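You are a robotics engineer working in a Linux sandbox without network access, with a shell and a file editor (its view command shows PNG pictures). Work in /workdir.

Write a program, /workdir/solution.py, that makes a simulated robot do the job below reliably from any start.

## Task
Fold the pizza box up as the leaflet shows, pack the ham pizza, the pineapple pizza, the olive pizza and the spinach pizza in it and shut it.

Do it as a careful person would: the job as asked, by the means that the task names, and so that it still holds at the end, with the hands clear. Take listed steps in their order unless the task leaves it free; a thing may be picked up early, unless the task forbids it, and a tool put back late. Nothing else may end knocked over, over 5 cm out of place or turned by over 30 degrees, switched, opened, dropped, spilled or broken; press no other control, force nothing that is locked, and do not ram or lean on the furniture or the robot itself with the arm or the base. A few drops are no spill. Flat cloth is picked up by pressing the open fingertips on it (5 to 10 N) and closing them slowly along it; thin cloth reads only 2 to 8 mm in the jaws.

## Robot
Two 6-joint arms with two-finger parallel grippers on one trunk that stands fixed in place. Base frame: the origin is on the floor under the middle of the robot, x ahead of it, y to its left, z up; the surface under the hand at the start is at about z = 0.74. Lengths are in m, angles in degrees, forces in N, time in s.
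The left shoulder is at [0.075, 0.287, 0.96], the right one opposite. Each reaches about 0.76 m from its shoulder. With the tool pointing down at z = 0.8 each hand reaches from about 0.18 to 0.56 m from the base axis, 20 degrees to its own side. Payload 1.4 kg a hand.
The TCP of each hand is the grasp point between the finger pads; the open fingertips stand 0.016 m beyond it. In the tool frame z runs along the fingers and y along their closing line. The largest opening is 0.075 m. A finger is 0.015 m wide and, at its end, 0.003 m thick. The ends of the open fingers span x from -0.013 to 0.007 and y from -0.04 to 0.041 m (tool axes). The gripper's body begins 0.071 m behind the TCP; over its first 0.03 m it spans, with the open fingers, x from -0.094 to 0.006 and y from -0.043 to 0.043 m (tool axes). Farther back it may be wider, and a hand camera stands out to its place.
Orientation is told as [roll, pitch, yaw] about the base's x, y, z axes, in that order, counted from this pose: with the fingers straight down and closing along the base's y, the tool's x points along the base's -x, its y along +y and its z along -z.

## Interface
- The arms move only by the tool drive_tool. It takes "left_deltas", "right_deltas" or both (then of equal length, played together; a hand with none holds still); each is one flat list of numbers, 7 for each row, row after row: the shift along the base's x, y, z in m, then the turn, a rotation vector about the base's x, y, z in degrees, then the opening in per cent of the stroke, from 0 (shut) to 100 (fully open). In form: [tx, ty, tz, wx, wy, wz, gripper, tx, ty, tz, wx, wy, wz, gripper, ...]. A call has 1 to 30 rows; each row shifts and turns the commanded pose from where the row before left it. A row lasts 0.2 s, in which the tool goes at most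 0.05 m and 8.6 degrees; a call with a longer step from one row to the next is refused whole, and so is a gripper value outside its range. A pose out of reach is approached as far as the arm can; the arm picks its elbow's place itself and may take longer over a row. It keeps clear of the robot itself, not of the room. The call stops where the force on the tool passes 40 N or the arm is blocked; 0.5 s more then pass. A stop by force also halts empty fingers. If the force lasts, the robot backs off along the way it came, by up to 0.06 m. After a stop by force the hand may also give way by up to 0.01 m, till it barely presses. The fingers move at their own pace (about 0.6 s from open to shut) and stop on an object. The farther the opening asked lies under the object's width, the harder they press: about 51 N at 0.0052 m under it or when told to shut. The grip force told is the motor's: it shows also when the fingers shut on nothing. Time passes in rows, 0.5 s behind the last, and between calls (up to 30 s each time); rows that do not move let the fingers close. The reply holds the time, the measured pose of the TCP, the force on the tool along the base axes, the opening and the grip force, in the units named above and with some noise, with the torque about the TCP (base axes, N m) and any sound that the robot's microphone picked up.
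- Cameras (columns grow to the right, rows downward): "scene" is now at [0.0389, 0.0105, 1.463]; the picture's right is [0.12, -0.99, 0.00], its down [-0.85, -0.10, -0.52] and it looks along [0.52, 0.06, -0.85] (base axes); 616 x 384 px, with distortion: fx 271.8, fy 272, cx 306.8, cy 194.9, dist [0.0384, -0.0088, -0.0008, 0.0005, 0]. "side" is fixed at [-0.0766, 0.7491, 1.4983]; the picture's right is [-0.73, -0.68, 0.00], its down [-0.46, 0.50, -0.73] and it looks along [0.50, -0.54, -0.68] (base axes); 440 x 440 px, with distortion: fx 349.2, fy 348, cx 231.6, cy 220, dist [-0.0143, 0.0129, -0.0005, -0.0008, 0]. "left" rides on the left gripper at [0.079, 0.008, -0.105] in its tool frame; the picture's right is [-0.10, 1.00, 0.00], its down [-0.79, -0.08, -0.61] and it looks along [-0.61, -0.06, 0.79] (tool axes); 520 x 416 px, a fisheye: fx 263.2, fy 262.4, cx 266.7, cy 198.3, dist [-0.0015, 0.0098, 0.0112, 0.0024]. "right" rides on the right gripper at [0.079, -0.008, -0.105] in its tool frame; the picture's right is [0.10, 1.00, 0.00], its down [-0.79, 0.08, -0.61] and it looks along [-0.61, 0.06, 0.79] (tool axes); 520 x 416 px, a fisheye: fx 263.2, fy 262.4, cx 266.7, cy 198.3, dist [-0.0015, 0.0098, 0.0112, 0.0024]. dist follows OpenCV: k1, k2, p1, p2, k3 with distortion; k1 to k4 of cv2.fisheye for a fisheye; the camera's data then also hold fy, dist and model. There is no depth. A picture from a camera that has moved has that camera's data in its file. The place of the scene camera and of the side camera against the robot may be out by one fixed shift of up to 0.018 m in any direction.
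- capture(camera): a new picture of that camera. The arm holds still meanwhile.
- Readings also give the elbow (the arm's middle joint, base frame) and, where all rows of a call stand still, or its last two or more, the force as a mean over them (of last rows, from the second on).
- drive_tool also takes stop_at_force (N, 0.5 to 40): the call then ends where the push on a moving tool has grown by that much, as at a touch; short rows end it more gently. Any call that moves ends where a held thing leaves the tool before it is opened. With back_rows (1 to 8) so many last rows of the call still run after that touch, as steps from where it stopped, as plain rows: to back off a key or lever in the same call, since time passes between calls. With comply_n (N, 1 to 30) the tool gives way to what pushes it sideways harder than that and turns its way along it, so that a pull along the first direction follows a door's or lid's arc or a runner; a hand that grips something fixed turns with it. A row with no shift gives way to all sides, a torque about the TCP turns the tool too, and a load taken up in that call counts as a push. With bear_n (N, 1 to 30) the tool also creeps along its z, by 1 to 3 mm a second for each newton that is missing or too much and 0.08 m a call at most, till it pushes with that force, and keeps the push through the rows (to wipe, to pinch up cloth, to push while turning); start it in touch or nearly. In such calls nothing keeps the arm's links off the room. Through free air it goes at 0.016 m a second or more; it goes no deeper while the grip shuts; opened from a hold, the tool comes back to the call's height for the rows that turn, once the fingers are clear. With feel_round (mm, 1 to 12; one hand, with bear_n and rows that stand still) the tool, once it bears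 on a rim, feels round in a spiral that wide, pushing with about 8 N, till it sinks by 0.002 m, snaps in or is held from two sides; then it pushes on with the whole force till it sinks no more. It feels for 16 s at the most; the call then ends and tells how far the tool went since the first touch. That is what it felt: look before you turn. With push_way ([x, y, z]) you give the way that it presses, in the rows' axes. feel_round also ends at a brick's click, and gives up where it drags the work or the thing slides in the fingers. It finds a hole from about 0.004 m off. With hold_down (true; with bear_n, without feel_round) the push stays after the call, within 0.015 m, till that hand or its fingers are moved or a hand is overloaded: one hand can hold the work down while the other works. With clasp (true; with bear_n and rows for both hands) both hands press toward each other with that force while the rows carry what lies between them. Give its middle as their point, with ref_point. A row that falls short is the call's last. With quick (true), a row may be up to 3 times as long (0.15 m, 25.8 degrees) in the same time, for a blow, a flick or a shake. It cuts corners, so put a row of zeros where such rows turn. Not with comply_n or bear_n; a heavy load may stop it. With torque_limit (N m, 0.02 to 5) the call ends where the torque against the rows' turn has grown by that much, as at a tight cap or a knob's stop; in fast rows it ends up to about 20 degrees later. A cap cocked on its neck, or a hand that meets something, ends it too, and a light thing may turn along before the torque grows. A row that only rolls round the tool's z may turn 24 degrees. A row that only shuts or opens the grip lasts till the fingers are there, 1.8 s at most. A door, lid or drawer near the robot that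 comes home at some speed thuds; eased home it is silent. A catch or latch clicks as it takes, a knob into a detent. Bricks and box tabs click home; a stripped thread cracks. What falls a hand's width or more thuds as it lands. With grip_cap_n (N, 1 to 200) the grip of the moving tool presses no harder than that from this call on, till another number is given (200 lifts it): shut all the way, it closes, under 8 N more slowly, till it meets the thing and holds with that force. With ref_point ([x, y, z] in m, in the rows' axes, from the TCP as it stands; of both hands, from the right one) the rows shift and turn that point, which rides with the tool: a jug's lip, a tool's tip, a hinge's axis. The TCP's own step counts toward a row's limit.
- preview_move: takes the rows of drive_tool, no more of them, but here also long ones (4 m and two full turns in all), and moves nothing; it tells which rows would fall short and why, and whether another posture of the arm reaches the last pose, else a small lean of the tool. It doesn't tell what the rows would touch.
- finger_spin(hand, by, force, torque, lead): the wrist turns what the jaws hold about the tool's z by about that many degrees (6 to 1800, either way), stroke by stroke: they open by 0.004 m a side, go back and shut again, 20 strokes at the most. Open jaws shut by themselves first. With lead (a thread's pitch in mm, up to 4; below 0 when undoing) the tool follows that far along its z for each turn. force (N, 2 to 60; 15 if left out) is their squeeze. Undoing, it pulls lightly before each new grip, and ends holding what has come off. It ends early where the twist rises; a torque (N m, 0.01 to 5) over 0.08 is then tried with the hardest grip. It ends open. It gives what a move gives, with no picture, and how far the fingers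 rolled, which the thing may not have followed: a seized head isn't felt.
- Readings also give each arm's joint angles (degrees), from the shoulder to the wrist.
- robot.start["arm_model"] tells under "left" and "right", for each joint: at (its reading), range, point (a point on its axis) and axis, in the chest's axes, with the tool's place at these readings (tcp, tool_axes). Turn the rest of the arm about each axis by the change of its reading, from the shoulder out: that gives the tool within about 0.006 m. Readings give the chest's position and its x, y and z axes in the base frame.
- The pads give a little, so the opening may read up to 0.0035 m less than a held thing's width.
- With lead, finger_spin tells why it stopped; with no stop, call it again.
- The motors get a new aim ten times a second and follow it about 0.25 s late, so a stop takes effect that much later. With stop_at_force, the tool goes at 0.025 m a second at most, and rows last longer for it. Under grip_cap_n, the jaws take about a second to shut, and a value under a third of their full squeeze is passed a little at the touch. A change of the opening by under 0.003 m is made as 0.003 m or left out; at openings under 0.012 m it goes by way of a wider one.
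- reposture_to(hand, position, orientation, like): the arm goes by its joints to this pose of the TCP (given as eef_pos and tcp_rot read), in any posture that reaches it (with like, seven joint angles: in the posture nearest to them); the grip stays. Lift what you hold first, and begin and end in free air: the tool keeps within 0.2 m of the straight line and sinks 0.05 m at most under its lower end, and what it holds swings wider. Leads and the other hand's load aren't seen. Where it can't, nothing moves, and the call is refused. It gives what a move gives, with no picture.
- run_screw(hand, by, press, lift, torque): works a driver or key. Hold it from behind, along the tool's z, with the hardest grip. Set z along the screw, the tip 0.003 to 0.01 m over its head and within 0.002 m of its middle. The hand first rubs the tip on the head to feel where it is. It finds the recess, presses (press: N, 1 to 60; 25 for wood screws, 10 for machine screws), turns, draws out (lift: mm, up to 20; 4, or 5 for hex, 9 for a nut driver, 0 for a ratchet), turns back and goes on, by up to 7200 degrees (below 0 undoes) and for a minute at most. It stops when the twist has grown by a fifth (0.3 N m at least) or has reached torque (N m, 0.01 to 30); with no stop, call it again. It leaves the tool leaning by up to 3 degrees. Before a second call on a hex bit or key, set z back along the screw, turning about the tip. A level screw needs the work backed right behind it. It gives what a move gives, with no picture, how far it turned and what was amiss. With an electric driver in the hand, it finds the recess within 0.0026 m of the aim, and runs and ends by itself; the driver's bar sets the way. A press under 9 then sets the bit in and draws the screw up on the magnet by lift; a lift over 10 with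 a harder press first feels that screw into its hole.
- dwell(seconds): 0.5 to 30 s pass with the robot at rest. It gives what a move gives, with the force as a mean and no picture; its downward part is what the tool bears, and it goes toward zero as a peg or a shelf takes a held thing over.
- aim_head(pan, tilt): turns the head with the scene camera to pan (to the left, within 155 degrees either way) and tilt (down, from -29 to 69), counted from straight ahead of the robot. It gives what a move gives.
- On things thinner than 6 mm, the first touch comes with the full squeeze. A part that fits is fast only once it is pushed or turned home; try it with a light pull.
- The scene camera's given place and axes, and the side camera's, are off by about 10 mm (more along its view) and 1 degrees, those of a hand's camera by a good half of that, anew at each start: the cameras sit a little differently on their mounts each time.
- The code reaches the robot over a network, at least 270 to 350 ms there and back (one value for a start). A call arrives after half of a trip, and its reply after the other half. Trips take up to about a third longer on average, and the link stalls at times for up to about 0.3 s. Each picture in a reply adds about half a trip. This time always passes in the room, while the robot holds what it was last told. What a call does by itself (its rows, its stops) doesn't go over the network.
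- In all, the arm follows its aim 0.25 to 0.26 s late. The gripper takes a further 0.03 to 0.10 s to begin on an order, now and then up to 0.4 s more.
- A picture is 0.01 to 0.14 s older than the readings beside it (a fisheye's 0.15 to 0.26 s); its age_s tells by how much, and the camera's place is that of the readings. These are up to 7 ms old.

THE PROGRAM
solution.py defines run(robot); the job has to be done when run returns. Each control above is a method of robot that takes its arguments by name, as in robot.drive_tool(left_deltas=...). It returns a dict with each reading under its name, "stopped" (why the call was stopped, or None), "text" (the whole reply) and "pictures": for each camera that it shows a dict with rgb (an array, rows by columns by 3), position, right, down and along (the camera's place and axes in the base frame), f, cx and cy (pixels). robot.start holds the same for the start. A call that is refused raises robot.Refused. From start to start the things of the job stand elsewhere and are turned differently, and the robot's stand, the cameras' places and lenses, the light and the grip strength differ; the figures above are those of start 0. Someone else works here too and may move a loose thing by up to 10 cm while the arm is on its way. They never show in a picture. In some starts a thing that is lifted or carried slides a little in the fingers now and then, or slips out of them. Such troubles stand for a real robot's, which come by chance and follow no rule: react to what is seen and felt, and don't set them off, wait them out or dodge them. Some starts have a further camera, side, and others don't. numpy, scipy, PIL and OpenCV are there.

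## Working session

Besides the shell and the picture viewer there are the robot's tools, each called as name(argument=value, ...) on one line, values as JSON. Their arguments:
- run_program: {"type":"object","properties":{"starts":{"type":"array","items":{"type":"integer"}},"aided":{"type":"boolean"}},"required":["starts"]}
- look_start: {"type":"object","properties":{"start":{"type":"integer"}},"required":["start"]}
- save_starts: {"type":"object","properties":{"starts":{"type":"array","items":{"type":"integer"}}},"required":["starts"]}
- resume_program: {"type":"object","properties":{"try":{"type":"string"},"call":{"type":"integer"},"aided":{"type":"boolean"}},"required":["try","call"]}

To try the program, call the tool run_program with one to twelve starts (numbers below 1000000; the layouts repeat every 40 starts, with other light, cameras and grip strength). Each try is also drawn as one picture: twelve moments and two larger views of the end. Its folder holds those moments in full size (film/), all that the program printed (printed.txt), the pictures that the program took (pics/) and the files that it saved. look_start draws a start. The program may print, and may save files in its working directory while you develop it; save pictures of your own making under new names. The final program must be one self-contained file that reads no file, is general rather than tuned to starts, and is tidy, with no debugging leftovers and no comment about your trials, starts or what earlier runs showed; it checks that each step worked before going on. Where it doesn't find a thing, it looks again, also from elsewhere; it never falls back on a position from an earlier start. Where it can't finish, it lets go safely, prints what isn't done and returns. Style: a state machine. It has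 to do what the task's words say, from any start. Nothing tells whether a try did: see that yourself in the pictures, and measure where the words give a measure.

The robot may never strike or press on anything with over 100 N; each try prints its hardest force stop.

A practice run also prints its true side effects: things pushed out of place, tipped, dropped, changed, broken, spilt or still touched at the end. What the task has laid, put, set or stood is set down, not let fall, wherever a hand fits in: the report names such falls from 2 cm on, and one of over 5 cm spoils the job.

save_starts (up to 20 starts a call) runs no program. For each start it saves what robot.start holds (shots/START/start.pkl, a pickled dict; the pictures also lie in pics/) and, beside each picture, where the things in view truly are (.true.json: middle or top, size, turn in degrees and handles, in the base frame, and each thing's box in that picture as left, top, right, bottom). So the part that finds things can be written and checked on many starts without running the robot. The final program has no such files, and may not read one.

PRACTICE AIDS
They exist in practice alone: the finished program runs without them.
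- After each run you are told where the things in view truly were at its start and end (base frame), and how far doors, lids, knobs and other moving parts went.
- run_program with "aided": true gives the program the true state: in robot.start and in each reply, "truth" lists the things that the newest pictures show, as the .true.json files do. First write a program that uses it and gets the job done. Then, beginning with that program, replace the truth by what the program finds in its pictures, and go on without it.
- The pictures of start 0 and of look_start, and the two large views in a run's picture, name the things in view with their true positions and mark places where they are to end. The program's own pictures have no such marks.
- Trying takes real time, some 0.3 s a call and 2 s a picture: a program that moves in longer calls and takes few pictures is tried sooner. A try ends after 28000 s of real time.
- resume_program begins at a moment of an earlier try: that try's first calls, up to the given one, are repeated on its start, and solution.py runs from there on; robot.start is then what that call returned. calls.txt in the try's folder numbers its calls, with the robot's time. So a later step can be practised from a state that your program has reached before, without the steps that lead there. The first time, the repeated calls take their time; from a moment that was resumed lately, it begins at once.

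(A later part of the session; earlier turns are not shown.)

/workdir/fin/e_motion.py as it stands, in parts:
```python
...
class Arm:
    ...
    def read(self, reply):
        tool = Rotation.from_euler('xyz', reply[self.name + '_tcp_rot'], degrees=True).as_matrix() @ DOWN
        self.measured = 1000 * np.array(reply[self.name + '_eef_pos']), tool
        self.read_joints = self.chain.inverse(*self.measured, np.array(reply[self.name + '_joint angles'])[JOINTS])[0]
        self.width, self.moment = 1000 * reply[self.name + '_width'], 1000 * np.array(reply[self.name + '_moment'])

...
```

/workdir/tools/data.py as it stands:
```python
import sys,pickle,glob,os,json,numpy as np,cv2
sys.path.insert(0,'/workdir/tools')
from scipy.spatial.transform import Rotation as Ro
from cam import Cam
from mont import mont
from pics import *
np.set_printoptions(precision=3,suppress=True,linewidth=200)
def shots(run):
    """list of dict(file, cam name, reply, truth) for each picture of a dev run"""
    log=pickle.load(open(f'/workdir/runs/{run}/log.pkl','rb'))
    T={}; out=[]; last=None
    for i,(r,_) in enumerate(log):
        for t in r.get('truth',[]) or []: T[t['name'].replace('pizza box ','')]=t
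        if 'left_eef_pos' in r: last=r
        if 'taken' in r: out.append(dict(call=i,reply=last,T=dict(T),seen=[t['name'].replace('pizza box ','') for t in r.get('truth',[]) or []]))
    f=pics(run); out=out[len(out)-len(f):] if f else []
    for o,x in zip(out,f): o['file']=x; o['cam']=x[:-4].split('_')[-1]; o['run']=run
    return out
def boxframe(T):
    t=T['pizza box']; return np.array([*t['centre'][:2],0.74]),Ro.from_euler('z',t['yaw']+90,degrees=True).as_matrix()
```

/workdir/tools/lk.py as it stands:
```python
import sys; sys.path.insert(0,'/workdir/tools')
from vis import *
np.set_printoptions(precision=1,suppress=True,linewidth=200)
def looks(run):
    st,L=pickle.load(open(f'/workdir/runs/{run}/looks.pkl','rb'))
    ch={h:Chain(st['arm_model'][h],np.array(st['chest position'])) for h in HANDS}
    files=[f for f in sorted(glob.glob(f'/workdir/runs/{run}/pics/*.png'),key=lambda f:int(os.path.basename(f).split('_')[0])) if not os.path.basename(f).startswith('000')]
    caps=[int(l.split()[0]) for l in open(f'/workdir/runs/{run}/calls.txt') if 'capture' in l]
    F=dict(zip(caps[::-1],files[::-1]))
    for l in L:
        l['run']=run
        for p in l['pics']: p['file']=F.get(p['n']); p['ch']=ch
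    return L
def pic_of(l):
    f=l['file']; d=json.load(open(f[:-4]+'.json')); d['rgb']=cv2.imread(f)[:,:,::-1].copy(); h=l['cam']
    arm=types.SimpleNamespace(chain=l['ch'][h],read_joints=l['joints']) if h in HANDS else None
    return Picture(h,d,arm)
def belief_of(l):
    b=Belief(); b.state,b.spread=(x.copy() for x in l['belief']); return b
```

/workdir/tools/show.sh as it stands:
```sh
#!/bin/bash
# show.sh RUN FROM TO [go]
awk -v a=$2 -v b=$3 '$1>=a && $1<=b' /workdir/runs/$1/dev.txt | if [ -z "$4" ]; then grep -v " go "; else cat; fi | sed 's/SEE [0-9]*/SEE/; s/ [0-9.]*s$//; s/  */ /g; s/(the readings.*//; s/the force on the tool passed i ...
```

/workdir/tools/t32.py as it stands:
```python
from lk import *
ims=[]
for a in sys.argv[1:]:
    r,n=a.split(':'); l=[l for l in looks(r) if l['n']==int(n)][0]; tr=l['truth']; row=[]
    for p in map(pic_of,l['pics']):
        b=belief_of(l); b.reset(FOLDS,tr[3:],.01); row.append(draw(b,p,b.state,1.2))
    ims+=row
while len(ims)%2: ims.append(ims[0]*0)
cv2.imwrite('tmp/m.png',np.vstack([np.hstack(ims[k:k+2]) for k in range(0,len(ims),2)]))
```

```bash
cd /workdir && python3 tools/t32.py 076_start36:587 076_start35:762 && cat tools/vis.py | head -40
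```

```text
import sys; sys.path.insert(0,'/workdir/tools')
from data import *
import types
for f in sorted(glob.glob('/workdir/fin/[a-h]_*.py')): exec(compile(open(f).read(),f,'exec'))
TN={'left lid wing':'left wing','right lid wing':'right wing','lid flap':'flap'}
def truth_state(T):
    t=T['pizza box']; T={TN.get(k,k):v for k,v in T.items()}
    return np.r_[1000*np.array(t['centre'][:2]),(t['yaw']+90+180)%360-180,[T[n]['now'] if n in T else 0 for n in NAMES[1:]]]
def chains(run):
    st=pickle.load(open(f'/workdir/runs/{run}/log.pkl','rb'))[0][0]
    return {h:Chain(st['arm_model'][h],np.array(st['chest position'])) for h in HANDS}
def picture(s,ch):
    d=json.load(open(s['file'][:-4]+'.json')); d['rgb']=cv2.imread(s['file'])[:,:,::-1].copy(); h=s['cam']; arm=None
    if h in HANDS:
        r=s['reply']; tool=Rotation.from_euler('xyz',r[h+'_tcp_rot'],degrees=True).as_matrix()@DOWN
        arm=types.SimpleNamespace(chain=ch[h],read_joints=ch[h].inverse(1000*np.array(r[h+'_eef_pos']),tool,np.array(r[h+'_joint angles'])[JOINTS])[0])
    return Picture(h,d,arm)
def draw(b,pic,state,scale=1.5,gamma=1):
    m=b.measure(pic,state,8); o,A=b.frame(state); t,s,_,_=BLANK.pose(o,A,state[FOLDS]); P,ac,seen,wood,faint=BLANK.marks(t,s,pic.eye)
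    im=(pic.rgb[:,:,::-1]*(0.7+0.3*pic.clear[...,None])).astype(np.uint8); im=cv2.resize(im,None,fx=scale,fy=scale,interpolation=cv2.INTER_CUBIC)
    uv=(pic.project(P)+0.5)*scale-0.5
    for i in range(len(P)):
        for k in range(0,8,3):
            if seen[i,k]: cv2.circle(im,tuple(np.int32(np.clip(uv[i,k],-1e3,1e4)*4)),3,(255,0,0) if wood[i] else (0,160,0) if faint[i] else (255,0,255),-1,cv2.LINE_AA,2)
    return im
```

View /workdir/tmp/m.png

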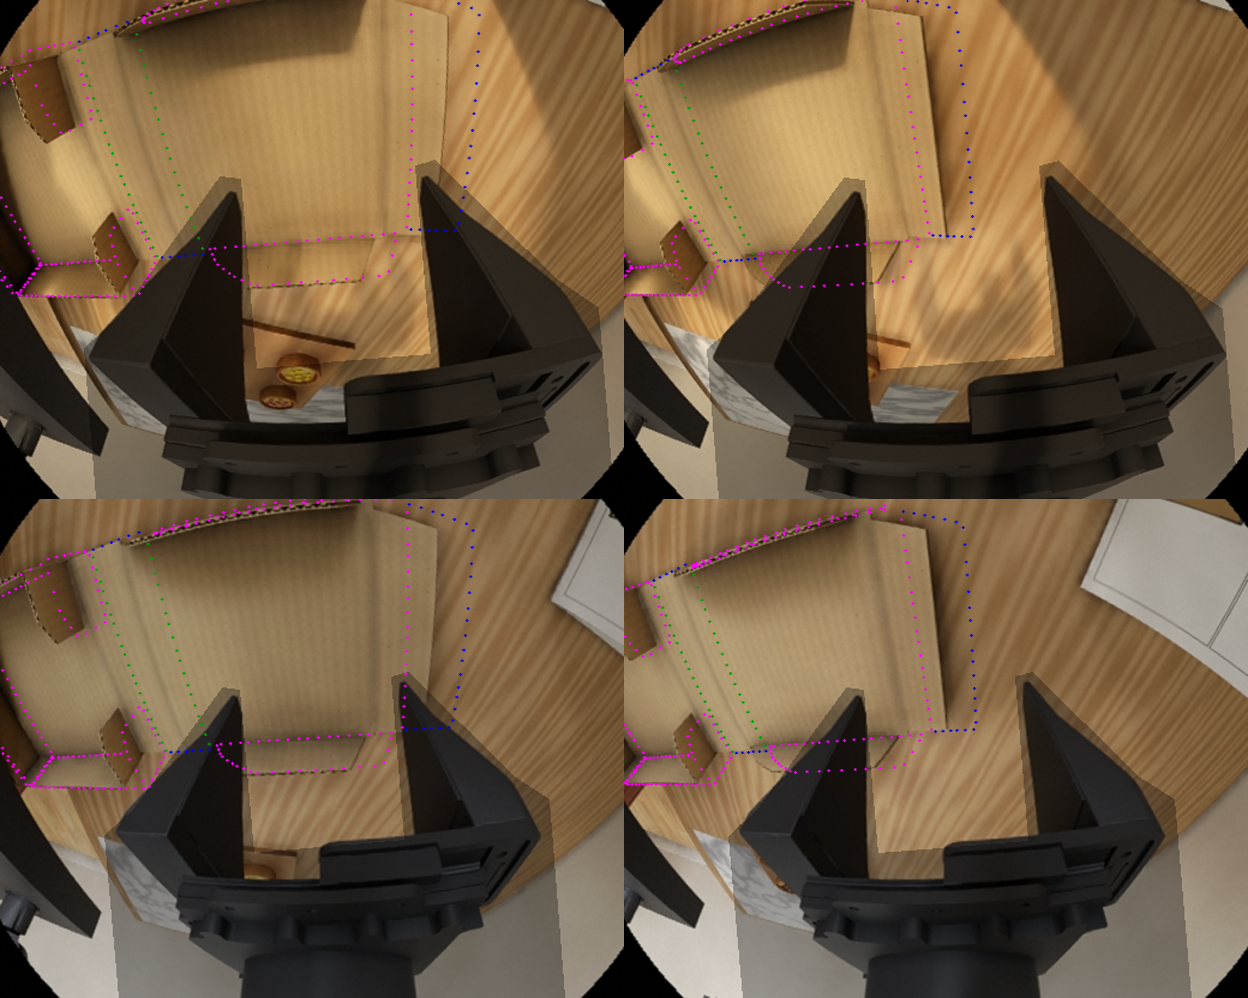

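```bash
cd /workdir && tools/show.sh 076_start36 559 587 | cut -c1-80; echo; tools/show.sh 076_start38 745 790 | cut -c1-80; echo;  tools/show.sh 076_start39 568 596 | cut -c1-80
```

```text
559 SEE left sh 0.89 err [ 2.9 1.8 -0.6] lfe-5 rfe-7 lbe+3 fw+4 iw+4 lw+4
559 STROKE flap 0
561 do L[294 -4 18] e[4 -1 -4] F[0 1 -2] w74/0 | 
562 do L[293 -4 12] e[2 -2 4] F[1 0 -3] w74/0 | 
563 do L[309 -3 3] e[1 -1 4] F[-1 0 -2] w74/0 | 
564 do L[304 -2 -2] e[-3 0 -4] F[-4 2 -21] w73/0 | 
564 LEVEL 2.4 0.49
565 do L[302 -4 -1] e[2 -1 -3] F[-8 2 -17] w60/10 | 206 121 22 
566 do L[287 -1 -1] e[1 2 -4] F[-6 1 -14] w50/5 | 204 120 22 flap=47
567 do L[295 -6 87] e[6 -3 -3] F[0 0 3] w73/0 | 201 119 22 flap=18
573 SEE left flap sh 0.91 0.96 a=20 err [ 2.7 1.8 -0.9] lfe-5 rfe-6 lbe+4 fw+5 l
573 STROKE flap 21
575 do L[286 -3 33] e[4 1 -4] F[0 0 -2] w73/0 | 
576 do L[283 -4 10] e[1 0 2] F[-2 0 -2] w73/0 | 
577 do L[279 -3 0] e[2 1 -3] F[-5 0 -20] w72/0 | 
578 do L[292 0 -1] e[5 4 -4] F[-5 0 -19] w40/5 | 192 115 22 flap=73
580 do L[302 0 -1] e[6 3 -4] F[-7 -1 -18] w35/13 | 184 111 22 lbe=93 flap=64
581 do L[307 -4 88] e[7 -5 -2] F[0 0 1] w73/0 | rw=79 flap=36
587 SEE left flap sh 0.87 0.75 a=4 err [ 3. 2.1 -0.5] lfe-5 rfe-6 lbe+5 fw+5 lw+
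587 STROKE flap 4

745 SEE left sh 0.95 err [18.9 -0.2 -0.1] lfe-4 rfe-7 wt-4 iw+7
745 STROKE right wing 3
747 do L[237 -80 26] e[-2 6 2] F[1 0 -2] w74/0 | 
748 do L[231 -79 7] e[-8 7 -1] F[0 -2 -3] w74/0 | 
749 do L[234 -99 3] e[-5 3 4] F[-8 10 -1] w74/0 | 
750 do L[234 -95 1] e[-5 7 -1] F[2 -1 -24] w74/0 | 
751 do L[233 -95 1] e[-6 7 -1] F[-4 7 -20] w74/0 | 
751 LEVEL 1.7 0.38
752 do L[233 -93 1] e[-6 5 -1] F[-4 8 -20] w63/14 | 
753 do L[230 -70 1] e[-8 3 -2] F[-1 5 -18] w42/0 | 274 149 41 
754 do L[235 -70 77] e[-3 2 -13] F[1 -3 2] w75/0 | 
760 SEE left right wing sh 0.94 0.88 a=5 err [19.6 0.2 -0.1] lfe-4 rfe-7 wt-4 iw
760 STROKE right wing 5
762 do L[238 -80 29] e[-2 5 3] F[-2 1 -2] w75/0 | 
763 do L[232 -79 9] e[-7 7 1] F[0 -1 -2] w75/0 | 
764 do L[234 -99 3] e[-6 3 4] F[-7 9 -1] w71/0 | 
765 do L[234 -96 1] e[-6 6 -1] F[4 -2 -24] w71/0 | 
765 LEVEL 2.4 0.81
766 do L[233 -94 1] e[-7 3 -1] F[-3 10 -20] w62/8 | 
767 do L[230 -72 1] e[-9 3 -2] F[-1 5 -18] w39/0 | 
768 do L[237 -72 81] e[-2 1 -9] F[3 -4 2] w75/0 | 
774 SEE left right wing sh 0.99 0.96 a=6 err [19.5 0.7 -0.1] lfe-4 rfe-7 wt-4 iw
774 STROKE right wing 6
776 do L[238 -80 29] e[-2 5 2] F[0 -1 -2] w75/0 | 
777 do L[232 -76 6] e[-8 9 -2] F[2 -3 -2] w75/0 | 
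778 do L[235 -99 3] e[-5 3 4] F[-9 9 0] w71/0 | 
779 do L[235 -95 1] e[-5 6 -1] F[4 -1 -24] w71/0 | 
779 LEVEL 2.4 0.76
780 do L[233 -93 1] e[-6 4 -2] F[-3 8 -19] w62/8 | 277 147 41 
781 do L[231 -72 1] e[-9 2 -2] F[-1 6 -17] w39/0 | 
782 do L[241 -75 84] e[2 -2 -6] F[3 -4 1] w73/0 | 277 149 41 
788 SEE left right wing sh 0.95 0.92 a=6 err [19.5 0.7 -0.2] lfe-4 rfe-7 wt-4 iw
788 STROKE right wing 6
790 do L[236 -79 26] e[-4 7 0] F[-1 -2 0] w73/0 | 

568 SEE left sh 0.93 err [0.5 3.6 2.3] lfe-4 rfe-6
568 STROKE left wing 3
570 do L[257 84 18] e[-1 -2 -6] F[0 1 -4] w75/0 | 
571 do L[259 86 9] e[0 0 1] F[0 2 -2] w75/0 | 
572 do L[258 105 5] e[0 3 6] F[7 -6 -6] w71/0 | 
573 do L[252 105 1] e[-5 3 -2] F[-1 -2 -23] w71/0 | 
573 LEVEL 2.4 0.66
574 do L[255 99 1] e[-3 6 -1] F[3 -9 -22] w57/9 | 216 83 19 
575 do L[258 79 4] e[-1 -3 1] F[2 -7 -21] w42/0 | 
576 do L[268 75 97] e[8 -2 7] F[1 1 3] w75/0 | 
582 SEE left left wing sh 0.98 1.00 a=3 err [0.7 4.1 1.7] lfe-4 rfe-6 lw+3
582 STROKE left wing 4
584 do L[258 83 21] e[-2 -1 -4] F[-1 1 -4] w75/0 | 
585 do L[259 83 9] e[-1 0 1] F[0 2 -4] w75/0 | 
586 do L[260 102 5] e[1 2 6] F[7 -5 -7] w71/1 | 
587 do L[256 101 1] e[-4 1 -1] F[-2 -5 -23] w71/1 | 
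587 LEVEL 2.4 0.45
588 do L[256 100 2] e[-3 4 -1] F[2 -9 -24] w60/11 | 
589 do L[258 79 4] e[-1 -3 1] F[2 -6 -20] w41/0 | 
590 do L[267 75 94] e[8 -4 4] F[1 0 2] w73/0 | 
596 SEE left left wing sh 0.96 1.00 a=5 err [0.9 3.6 2.3] lfe-4 rfe-6 lw+6
596 STROKE left wing 6
```

```bash
cd /workdir && cat tools/lifts.py | head -30
```

```text
import sys,re,glob
for d in sorted(glob.glob(f'/workdir/runs/{sys.argv[1]}_start*'),key=lambda d:int(d.split('start')[1])):
    log=open(d+'/dev.txt').read().splitlines(); way=''; out={}
    for i,l in enumerate(log):
        if 'ARRANGE' in l: way=' '.join(l.split()[3:-2])
        if 'LEVEL' in l:
            a=log[i-1]; b=log[i+1]
            if 'held thing' in b: b=log[i+2]
            F=re.search(r'F\[(.*?)\]',a)[1].split()[2]; w=re.search(r' w(\d+)/(\d+)',b); ang=b.split('|')[-1]
            m=re.search(r'(ls|rs|iw|fw|lw|rw|flap)=(\d+)',ang)
            out.setdefault(way,[]).append('%s/%s F%s w%s>%s'%(l.split()[2],l.split()[3][1:],F[1:],w[1] if w else '!',m[2] if m else '-'))
    for k,v in out.items():
        if any(p in k for p in sys.argv[2:]): print(d.split('start')[1].rjust(2),k[:3]+k[-7:],' | '.join(v[:5]))
```

```bash
cd /workdir && cat > tools/lifts2.py <<'E'
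import sys,re,glob
for d in sorted(glob.glob(f'/workdir/runs/{sys.argv[1]}_start*'),key=lambda d:int(d.split('start')[1])):
    log=open(d+'/dev.txt').read().splitlines(); out={}; var=[l.split()[3] for l in log if 'VARIANT' in l]
    for i,l in enumerate(log):
        if 'STROKE' in l: way=''.join(w[0] for w in l.split()[2:-2])
        if 'LEVEL' in l:
            seg=[]
            for m in log[i+1:]:
                if 'SEE' in m or 'LEVEL' in m: break
                if ' do ' in m: seg.append(m)
            w=[re.search(r' w(\d+)/(\d+)',b) for b in seg]
            ang=[re.search(r'\b(ls|rs|iw|fw|lw|rw|flap)=(\d+)',b.split('|')[-1]) for b in seg[:2]]
            a=max([int(m[2]) for m in ang if m and (m[1]==way or way=='f' and m[1]=='flap')],default=0)
            out.setdefault(way,[]).append('%s/%s%s>%d'%(w[0][1],w[0][2],l.split()[3][1:3] if len(sys.argv)>2 else '',a) if w else '?')
    print(d.split('start')[1].rjust(2),var[:1],' | '.join(k+' '+' '.join(v[:7]) for k,v in out.items()))
E
python3 tools/lifts2.py 076
```

```text
 1 ['11'] ls 61/9>0 62/10>13 | rs 61/11>16 | iw 56/17>23 50/12>7 50/7>9 50/8>0 | fw 59/0>0 60/3>0 64/14>32 | lw 56/14>45 | rw 57/10>47 | f 55/12>41 43/0>44 44/4>56 42/2>60
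 2 ['7'] ls 62/15>10 | rs 62/11>8 | iw 60/11>23 59/12>27 | fw 60/5>0 68/14>40 | lw 57/12>13 | rw 57/10>17 | f 56/9>46
 3 ['8.5'] ls 62/9>4 60/11>8 60/12>43 | rs 62/12>15 | iw 59/13>22 | fw 59/0>0 63/9>37 | lw 52/12>13 | rw 58/13>48 | f 60/8>22
 4 ['11'] ls 59/12>14 | rs 59/14>9 | iw 60/10>0 60/8>16 | fw 59/0>0 60/6>0 62/9>0 59/2>0 64/8>38 58/0>0 60/10>0
32 ['7'] ls 56/10>8 58/9>48 | rs 60/13>0 61/10>4 60/9>7 60/12>46 | iw 58/14>15 56/9>15 57/9>14 | fw 59/2>0 62/7>17 75/0>0 59/0>0 58/0>0 63/8>31 | lw 55/10>0 57/8>0 57/11>0 59/9>3 57/10>10 | rw 56/12>0 58/12>0 59/13>0 56/10>3 58/12>18 | f 54/8>7 56/9>52
33 ['8.5'] ls 59/11>14 | rs 60/8>4 60/9>40 | iw 60/13>0 59/8>17 60/8>19 | fw 59/8>0 60/3>0 71/9>0 | lw 56/11>5 56/9>47 | rw 58/10>7 56/10>48 | f 59/13>9 60/10>56
34 ['11'] ls 58/12>40 | rs 61/12>16 | iw 56/9>23 52/8>28 | fw 60/8>0 69/16>40 | lw 55/10>9 54/10>55 | rw 59/11>21 | f 58/9>45
35 ['7'] ls 56/8>6 57/9>41 | rs 61/10>6 60/10>42 | iw 61/12>24 57/10>29 | fw 59/8>0 69/10>37 | lw 52/12>41 | rw 60/12>4 59/10>16 | f 56/11>41
36 ['8.5'] ls 60/9>14 | rs 61/9>14 | iw 58/9>25 | fw 60/10>0 64/13>26 | lw 57/11>5 59/10>13 | rw 57/10>44 | f 60/10>47 44/0>48 42/1>60 43/0>61 42/0>50 42/2>62 42/2>61
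37 ['11'] ls 59/11>8 55/11>47 | rs 60/10>15 | iw 58/15>0 61/10>18 | fw 58/0>0 65/9>38 | lw 57/12>43 | rw 56/12>5 56/9>46 | f 61/13>49
38 ['7'] ls 61/8>0 60/10>40 | rs 60/15>0 61/8>0 61/8>6 61/15>0 60/11>46 | iw 60/8>17 58/11>17 | fw 59/0>0 60/0>0 59/1>0 66/8>43 | lw 57/11>0 58/10>3 56/11>11 | rw 63/14>0 62/8>0 62/8>0 63/14>0 58/12>0 60/15>0 60/12>0 | f 59/10>48
39 ['8.5'] ls 62/11>3 66/9>17 | rs 61/12>6 55/11>44 | iw 57/8>24 57/8>31 | fw 60/3>0 68/11>38 | lw 57/9>0 60/11>0 57/11>0 60/10>0 56/11>0 58/15>6 | rw 55/14>48 | f 58/11>47 44/2>43 42/1>56 44/2>49
```

```bash
cd /workdir && cat > tools/lifts3.py <<'E'
import sys,re,glob,collections
SL={'ls':(0,-12,0,-20),'rs':(0,-12,0,-20),'lw':(0,-12,0,-20),'rw':(0,-12,0,-20),'iw':(0,-12),'f':(-15,0,-25),'fw':(-20,)}
out=collections.defaultdict(list)
for run in sys.argv[1:]:
  for d in sorted(glob.glob(f'/workdir/runs/{run}_start*'),key=lambda d:int(d.split('start')[1])):
    log=open(d+'/dev.txt').read().splitlines(); var=([l.split()[3] for l in log if 'VARIANT' in l]+['?'])[0]; k=0
    for i,l in enumerate(log):
        if 'ARRANGE' in l: k=int(l.split()[-3])
        if 'STROKE' in l: way=''.join(w[0] for w in l.split()[2:-2]); ang0=float(l.split()[-2])
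        if 'LEVEL' in l and way!='fw':
            seg=[]
            for m in log[i+1:]:
                if 'SEE' in m or 'LEVEL' in m: break
                if ' do ' in m: seg.append(m)
            w=[re.search(r' w(\d+)/(\d+)',b) for b in seg]
            if not w or int(w[0][1])<48: continue
            ang=[re.search(r'\b(ls|rs|iw|fw|lw|rw|flap)=(\d+)',b.split('|')[-1]) for b in seg[:2]]
            a=max([int(m[2]) for m in ang if m and (m[1]==way or way=='f' and m[1]=='flap')],default=0)
            out[way,SL[way][k],run+':'+var].append(a)
for k in sorted(out): print(k,len(out[k]),'ok %.2f'%(sum(a>=4 for a in out[k])/len(out[k])),*out[k][:16])
E
python3 tools/lifts3.py 074 076 | grep -v "iw\|'f'"
```

```text
Traceback (most recent call last):
  File "/workdir/tools/lifts3.py", line 10, in <module>
    if 'LEVEL' in l and way!='fw':
                        ^^^
NameError: name 'way' is not defined
```

```bash
cd /workdir && python3 tools/lifts3.py 076 | grep -v "iw\|'f'"; grep -c STROKE runs/074_start*/dev.txt | head -3
```

```text
('ls', -20, '076:11') 2 ok 1.00 8 47
('ls', -12, '076:11') 2 ok 1.00 14 40
('ls', -12, '076:7') 5 ok 1.00 10 8 48 6 41
('ls', -12, '076:8.5') 2 ok 1.00 14 14
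('ls', 0, '076:11') 2 ok 0.50 0 13
('ls', 0, '076:7') 2 ok 0.50 0 40
('ls', 0, '076:8.5') 5 ok 0.80 4 8 43 3 17
('lw', -20, '076:11') 2 ok 1.00 9 55
('lw', -20, '076:7') 9 ok 0.33 13 0 0 0 3 10 0 3 11
('lw', -20, '076:8.5') 9 ok 0.44 13 5 13 0 0 0 0 0 6
('lw', -12, '076:11') 1 ok 1.00 45
('lw', -12, '076:7') 1 ok 1.00 41
('lw', -12, '076:8.5') 2 ok 1.00 5 47
('lw', 0, '076:11') 1 ok 1.00 43
('rs', -20, '076:11') 1 ok 1.00 16
('rs', -12, '076:8.5') 3 ok 1.00 4 40 14
('rs', 0, '076:11') 3 ok 1.00 16 9 15
('rs', 0, '076:7') 12 ok 0.67 8 0 4 7 46 6 42 0 0 6 0 46
('rs', 0, '076:8.5') 3 ok 1.00 15 6 44
('rw', 0, '076:11') 4 ok 1.00 47 21 5 46
('rw', 0, '076:7') 20 ok 0.25 17 0 0 0 3 18 4 16 0 0 0 0 0 0 0 0
('rw', 0, '076:8.5') 5 ok 1.00 48 7 48 44 48
runs/074_start11/dev.txt:0
runs/074_start12/dev.txt:0
runs/074_start15/dev.txt:0
```

```bash
cd /workdir && cat tools/bench.py; for s in 2 33 35; do grep -B8 -m1 "right back ear is not" runs/076_start$s/dev.txt | grep "SEE\|ARR" | cut -c1-150; done
```

```text
# replay logged looks through Worker.study; args: run prefix, count
from lk import *
import time,re
def pick(pref,count):
    out=[]
    for run in sorted(r for r in os.listdir('/workdir/runs') if r.startswith(pref)):
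        log={int(m[1]):m[0] for m in re.finditer(r'SEE (\d+) .*',open(f'/workdir/runs/{run}/dev.txt').read())}
        L=[l for l in looks(run) if all(p['file'] for p in l['pics'])]
        for l in L:
            e=l['belief'][0][:17]-l['truth']; k=fold_of(l['panel']) if l['panel'] else None
            if k: e[k]=0
            if np.abs(e[3:]).max()>14 or l['moved']==0: continue
            m=re.search(r'a=(-?\d+)',log.get(l['n'],''))
            l['hard']=bool(k and (not m or abs(int(m[1])-l['truth'][k])>4)); l['old']=log.get(l['n'],''); out.append(l)
    rng=np.random.default_rng(1); rng.shuffle(out)
    return [l for l in out if l['hard']][:count//2]+[l for l in out if not l['hard']][:count//2]
def work(l):
    w=Worker.__new__(Worker); w.belief=belief_of(l); pics=[pic_of(p) for p in l['pics']]; t=time.process_time(); tr=l['truth']
    angles=l['angles']
    if l['panel'] and angles and min(abs(a-tr[fold_of(l['panel'])]) for a in angles)>12: angles=list(ANY_ANGLE)
    f=w.study(pics,l['panel'],angles,l['moved']); t=time.process_time()-t
    e=w.belief.state[:17]-tr
    return dict(run=l['run'],n=l['n'],cam=pics[0].name,panel=l['panel'],ok=bool(f),e=e,t=t,hard=l['hard'],sh=(f.share(),f.share(l['panel'] or 'floor')) if f else (0,0),true=tr[fold_of(l['panel'])] if l['panel'] else 0)
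if __name__=='__main__':
    from multiprocessing import Pool
    L=pick(sys.argv[1],int(sys.argv[2])); R=Pool(2).map(work,L,1); pickle.dump(R,open('tmp/bench.pkl','wb'))
    for hard in (True,False):
        r=[x for x in R if x['hard']==hard]; g=[x for x in r if x['ok']]; a=np.array([abs(x['e'][fold_of(x['panel'])]) for x in g if x['panel']])
        print('hard' if hard else 'easy',len(r),'rejected',len(r)-len(g),'angle med %.1f >4: %d >8: %d'%(np.median(a),(a>4).sum(),(a>8).sum()),'box>9:',sum(np.hypot(*x['e'][:2])>9 for x in g),'share',np.percentile([x['sh'] for x in g],[3,20,50],axis=0).round(2).T.tolist(),'t %.1f'%np.mean([x['t'] for x in r]))
    if len(sys.argv)>3:
        for x in R:
            d=x['e'][fold_of(x['panel'])] if x['panel'] else 0
            if not x['ok'] or abs(d)>6: print(x['run'][9:],x['n'],x['cam'],x['panel'],'%d'%x['true'],'REJ' if not x['ok'] else '%+d'%d,x['e'][:3],np.round(x['sh'],2).tolist())
185 SEE 185 right right back ear FAIL err [-6.6  7.4  2.9] rbe-49 7.8s
191 SEE 191 right right back ear FAIL err [-6.6  7.4  2.9] rbe-49 14.3s
169 ARRANGE Ear right back ear 0 room 25
175 SEE 175 right right back ear FAIL err [10.8 -0.9 -1.3]  1.5s
181 SEE 181 right right back ear FAIL err [10.8 -0.9 -1.3]  11.4s
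198 ARRANGE Ear right back ear 0 room 24
204 SEE 204 right right back ear FAIL err [-13.2   5.    0.5] lfe+4 1.0s
210 SEE 210 right right back ear FAIL err [-12.2   6.    0.5] lfe+4 9.6s
```

```bash
cd /workdir && for s in 2 32 33 34 35; do grep -E "offset|back ear" runs/076_start$s/dev.txt | head -7| sed 's/ [0-9.]*s$//; s/  */ /g' | cut -c1-110; echo; done; python3 tools/t32.py 076_start33:175 076_start35:204
```

```text
23 offset left [-0.5 -0.2 1.1 3.3 -0.5 -0.7] [ 1.7 -0.9 -0.5 -0.5 0.5 0. ]
153 ARRANGE Ear right back ear 0 room 33
166 offset right [ 1.9 -1.3 2.5 -3.9 -0.5 3.1] [-3.2 4.1 2.3 -0.4 -0.2 0.1]
167 ARRANGE Ear right back ear 0 room 33
173 SEE 173 right right back ear sh 0.91 0.74 a=-1 err [-7.6 7.4 2.9] 
185 SEE 185 right right back ear FAIL err [-6.6 7.4 2.9] rbe-49
191 SEE 191 right right back ear FAIL err [-6.6 7.4 2.9] rbe-49

23 offset left [ 0.5 -0.4 0.6 0.2 1.8 -2. ] [ 3.8 -2.5 -4.9 0.2 0.5 -0.1]
187 ARRANGE Ear right back ear 0 room 20
200 offset right [ 2. 0.2 -0.1 -3.4 1.6 4.8] [ 1.8 3.2 -5.7 -0.1 -0.1 -0. ]
201 ARRANGE Ear right back ear 0 room 18
207 SEE 207 right right back ear FAIL err [ 2. 12.5 1.2] 
213 SEE 213 right right back ear FAIL err [ 2. 12.5 1.2] 
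213 PRINT Setback in folding the ears in: the right back ear is not where it should be

23 offset left [ 0.7 -0.9 0.7 -3.7 1.4 1. ] [ 2.1 3. -3. -0.1 0.1 -0. ]
155 ARRANGE Ear right back ear 0 room 25
168 offset right [-1.5 0.2 0.9 -0.6 -1. -2.4] [ 2.6 -1.4 -7.2 -0. 0.4 -0.7]
169 ARRANGE Ear right back ear 0 room 25
175 SEE 175 right right back ear FAIL err [10.8 -0.9 -1.3] 
181 SEE 181 right right back ear FAIL err [10.8 -0.9 -1.3] 
181 PRINT Setback in folding the ears in: the right back ear is not where it should be

23 offset left [ 0.6 -0.1 0.2 0. 0.6 0.2] [ 7.5 -1.2 -7.3 0. -0.8 0. ]
129 ARRANGE Ear right back ear 0 room 20
142 offset right [-2.1 0.4 1.4 4.1 -0.5 -0.2] [ 10.6 -2.3 -10.2 -0.1 0.2 -0.2]
143 ARRANGE Ear right back ear 0 room 15
149 SEE 149 right right back ear FAIL err [-5. -2.5 -2.2] wt+93 iw+5
155 SEE 155 right right back ear FAIL err [-5. -2.5 -2.2] wt+93 iw+5
155 PRINT Setback in folding the ears in: the right back ear is not where it should be

23 offset left [-0.2 -0. 1. 3.2 0.6 0.5] [-9. 0.1 -4.8 0.2 0. -0.1]
184 ARRANGE Ear right back ear 0 room 31
197 offset right [ 1.7 0.3 0.9 0.6 2.1 -1.5] [ 1.1 0.5 -1.4 0. -0.8 -0.2]
198 ARRANGE Ear right back ear 0 room 24
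204 SEE 204 right right back ear FAIL err [-13.2 5. 0.5] lfe+4
210 SEE 210 right right back ear FAIL err [-12.2 6. 0.5] lfe+4
210 PRINT Setback in folding the ears in: the right back ear is not where it should be
```

View /workdir/tmp/m.png

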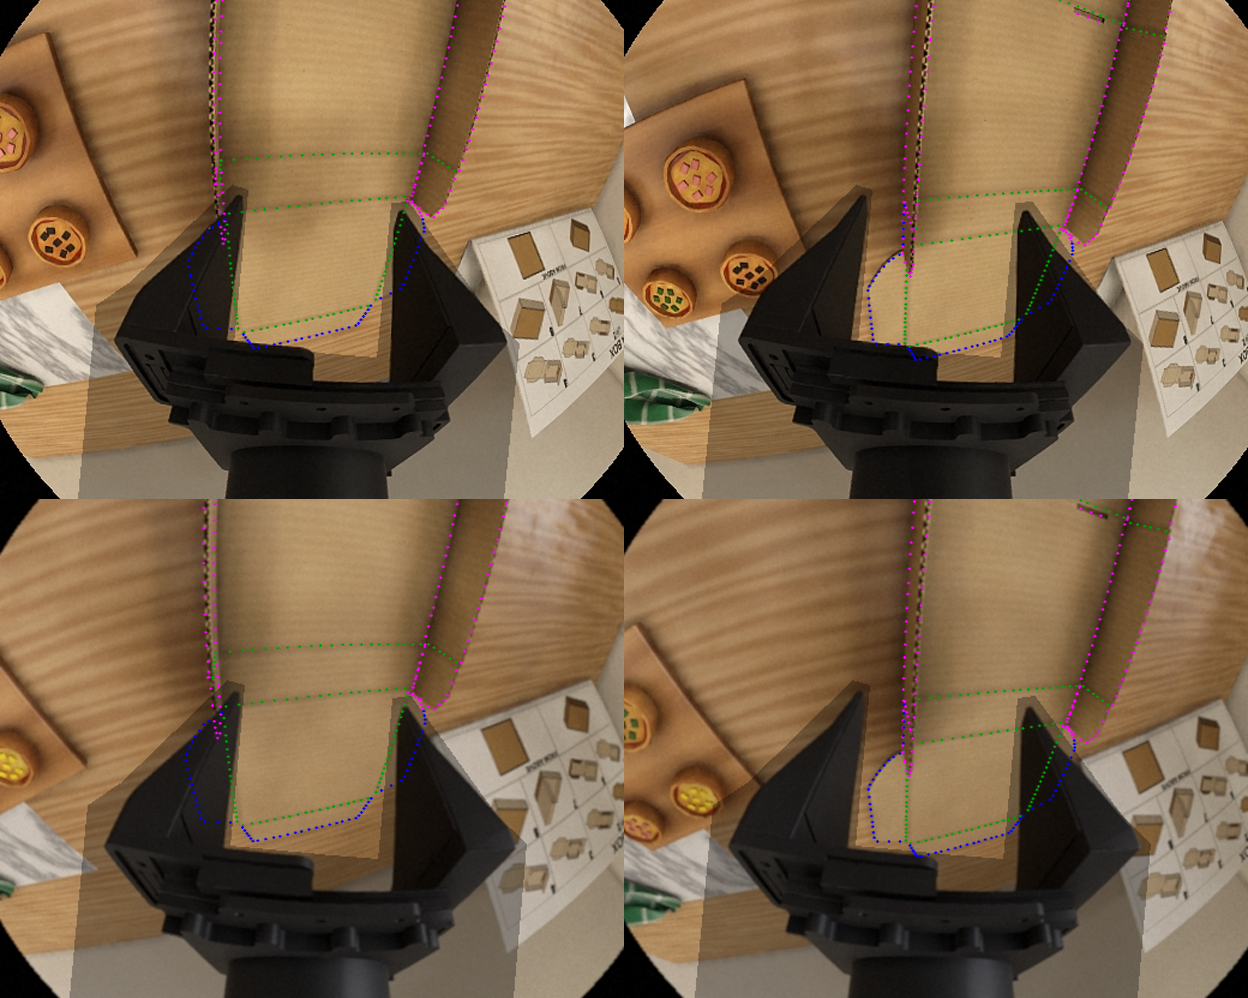

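```bash
cd /workdir && tools/show.sh 076_start34 745 806 go | cut -c1-110; cat > tools/capt.py <<'E'
from lk import *
def files_of(run):
    files=[f for f in sorted(glob.glob(f'/workdir/runs/{run}/pics/*.png'),key=lambda f:int(os.path.basename(f).split('_')[0])) if not os.path.basename(f).startswith('000')]
    caps=[int(l.split()[0]) for l in open(f'/workdir/runs/{run}/calls.txt') if 'capture' in l]
    return dict(zip(caps[::-1],files[::-1]))
if __name__=='__main__':
    ims=[]
    for a in sys.argv[1:]:
        r,ns=a.split(':'); F=files_of(r)
        for n in ns.split(','):
            im=cv2.resize(cv2.imread(F[int(n)]),(520,416)); cv2.putText(im,r[9:]+':'+n,(5,20),0,.6,(255,255,255),2); ims.append(im)
    c=3 if len(ims)>4 else 2
    while len(ims)%c: ims.append(ims[0]*0)
    cv2.imwrite('/workdir/tmp/m.png',np.vstack([np.hstack(ims[k:k+c]) for k in range(0,len(ims),c)]))
E
grep capture runs/076_start34/calls.txt | awk '$1>740{printf "%s ",$1}'; python3 tools/capt.py 076_start34:754,758,763,783
```

```text
745 do R[20 -32 45] e[-8 4 -10] F[0 0 -2] w43/4 | 
746 do R[32 -37 14] e[4 0 6] F[0 -2 -4] w43/4 | 
747 do R[35 -37 110] e[8 -1 0] F[1 0 3] w62/0 | 
748 go R[25 -34 106] e[-3 2 -4] F[9 5 0] w75/0 | 
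750 SEE right sh 0.91 err [-7.1 -1.1 -1.8] lfe-4 rfe-7 rbe+3 fw-4 wt+4
751 CHECKPOINT PACK
751 ARRANGE Slot 0 room 34
752 go R[-47 -249 155] e[-8 0 -10] F[-2 0 0] w75/0 | 
755 go R[-47 -312 76] e[-8 4 -11] F[-9 1 1] w75/0 | 
756 do R[-47 -310 36] e[-8 6 -11] F[0 0 -2] w75/0 | 
758 PRINT Setback in packing the pizzas: the pizza is gone
758 SETBACK ls=90 rs=89 lfe=90 rfe=90 lbe=94 rbe=90 fw=89 wt=86 iw=94 bw=38 lw=83 rw=84 flap=78
759 do R[-64 -309 122] e[0 3 -8] F[2 -1 3] w75/0 | 
760 go R[-414 -459 233] e[-7 4 -7] F[-3 4 -3] w75/0 | 
763 SEE scene FAIL err [ -47.5 -242. -55. ] lfe-4 rfe-7 rbe+3 fw-4 wt+4
764 CHECKPOINT PACK
764 CARRY [280. 200. 10.] [35. 94. 28.]
765 go L[-94 -173 114] e[-1 2 1] F[3 -12 2] w75/0 | 
767 SEE left FAIL err [ -47.5 -242. -55. ] lfe-4 rfe-7 rbe+3 fw-4 wt+4
768 go L[-92 -193 118] e[1 7 -30] F[2 -13 1] w75/0 | 
770 SEE left FAIL err [ -47.5 -242. -55. ] lfe-4 rfe-7 rbe+3 fw-4 wt+4
770 PRINT Setback in packing the pizzas: the box is not where it should be
770 SETBACK ls=90 rs=89 lfe=90 rfe=90 lbe=94 rbe=90 fw=89 wt=86 iw=94 bw=38 lw=83 rw=84 flap=78
771 do L[-94 -185 88] e[0 6 -130] F[1 -6 0] w75/0 | 
772 go L[67 326 239] e[0 1 -1] F[6 2 3] w75/0 | 
775 SEE scene FAIL err [ -66.7 -327. -37. ] lfe-4 rfe-7 rbe+3 fw-4 wt+4
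776 CHECKPOINT PACK
776 ARRANGE Slot 3 room 7
777 go R[-44 -244 157] e[-6 4 -8] F[10 1 2] w75/0 | 
780 go R[-45 -308 79] e[-6 5 -8] F[-1 -1 -3] w75/0 | 
781 do R[-44 -308 38] e[-5 5 -9] F[0 -1 -2] w75/0 | 
784 do R[-43 -316 14] e[-2 -2 -3] F[-1 -1 -2] w75/0 | 
785 do R[-43 -316 14] e[-2 -2 -3] F[-1 0 -2] w75/0 | 
786 do R[-48 -315 81] e[-6 -1 -6] F[1 0 5] w36/14 | 
787 go R[-280 -254 80] e[-7 1 -10] F[1 1 -3] w36/7 | 
789 SEE right FAIL err [ -66.7 -327. -37. ] lfe-4 rfe-7 rbe+3 fw-4 wt+4
790 go R[-47 -309 133] e[-5 5 -4] F[-6 0 -2] w36/7 | 
793 SEE scene FAIL err [ -55. -307. -34.] lfe-4 rfe-7 rbe+3 fw-4 wt+4
794 go R[-260 -245 79] e[-8 2 -11] F[1 1 -2] w36/7 | 
795 do R[-260 -245 45] e[-8 2 -10] F[0 1 -3] w36/7 | 
796 do R[-256 -246 8] e[-5 1 0] F[1 -1 -8] w36/7 | 
797 do R[-243 -247 115] e[9 -1 5] F[0 1 4] w62/0 | 
798 go R[-259 -246 100] e[-7 1 -10] F[-1 2 -2] w75/0 | 
800 SEE right FAIL err [ -55. -307. -34.] lfe-4 rfe-7 rbe+3 fw-4 wt+4
801 go R[-233 -245 136] e[-6 1 -9] F[5 1 1] w75/0 | 
803 SEE right FAIL err [ -55. -307. -34.] lfe-4 rfe-7 rbe+3 fw-4 wt+4
803 PRINT Setback in packing the pizzas: the box is not where it should be
803 SETBACK ls=90 rs=89 lfe=90 rfe=90 lbe=94 rbe=90 fw=89 wt=86 iw=94 bw=38 lw=83 rw=84 flap=78
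804 do R[-238 -244 226] e[1 3 -6] F[0 2 2] w75/0 | 
805 go R[-415 -459 231] e[-8 4 -9] F[2 -6 4] w75/0 | 
806 CHECKPOINT PACK
743 750 754 758 763 767 770 775 779 783 789 793 800 803 
```

View /workdir/tmp/m.png

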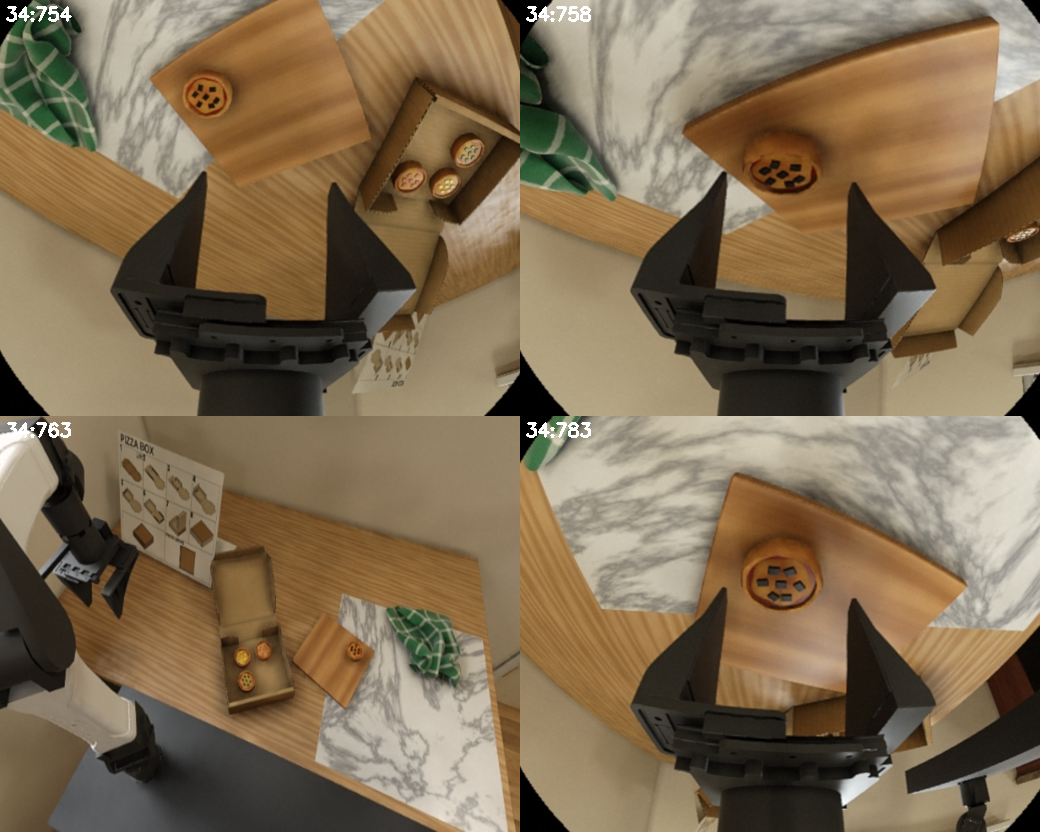

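```bash
cd /workdir && awk '$1>=784 && $1<=787' runs/076_start34/calls.txt | cut -c1-700; echo; awk '$1>=738 && $1<=741' runs/076_start34/calls.txt | cut -c1-300; grep -h " do R.*w[34][0-9]/" runs/076_start*/dev.txt | grep -o "w[0-9]*/[0-9]*" | sort | uniq -c | sort -rn | head -20 | awk '{printf "%s %s; ",$1,$2}'
```

```text
784 1889.2 s drive_tool
785 1890.3 s drive_tool
786 1895.7 s drive_tool
787 1900.0 s drive_tool

738 1796.2 s drive_tool
739 1797.2 s drive_tool
740 1802.2 s drive_tool
741 1805.1 s drive_tool
19 w44/3; 17 w43/4; 16 w42/5; 11 w41/7; 8 w42/6; 8 w41/6; 6 w32/0; 4 w43/5; 4 w31/0; 3 w45/3; 3 w44/4; 2 w44/2; 2 w41/8; 2 w36/7; 1 w36/14; 1 w32/1; 1 w31/1; 
```

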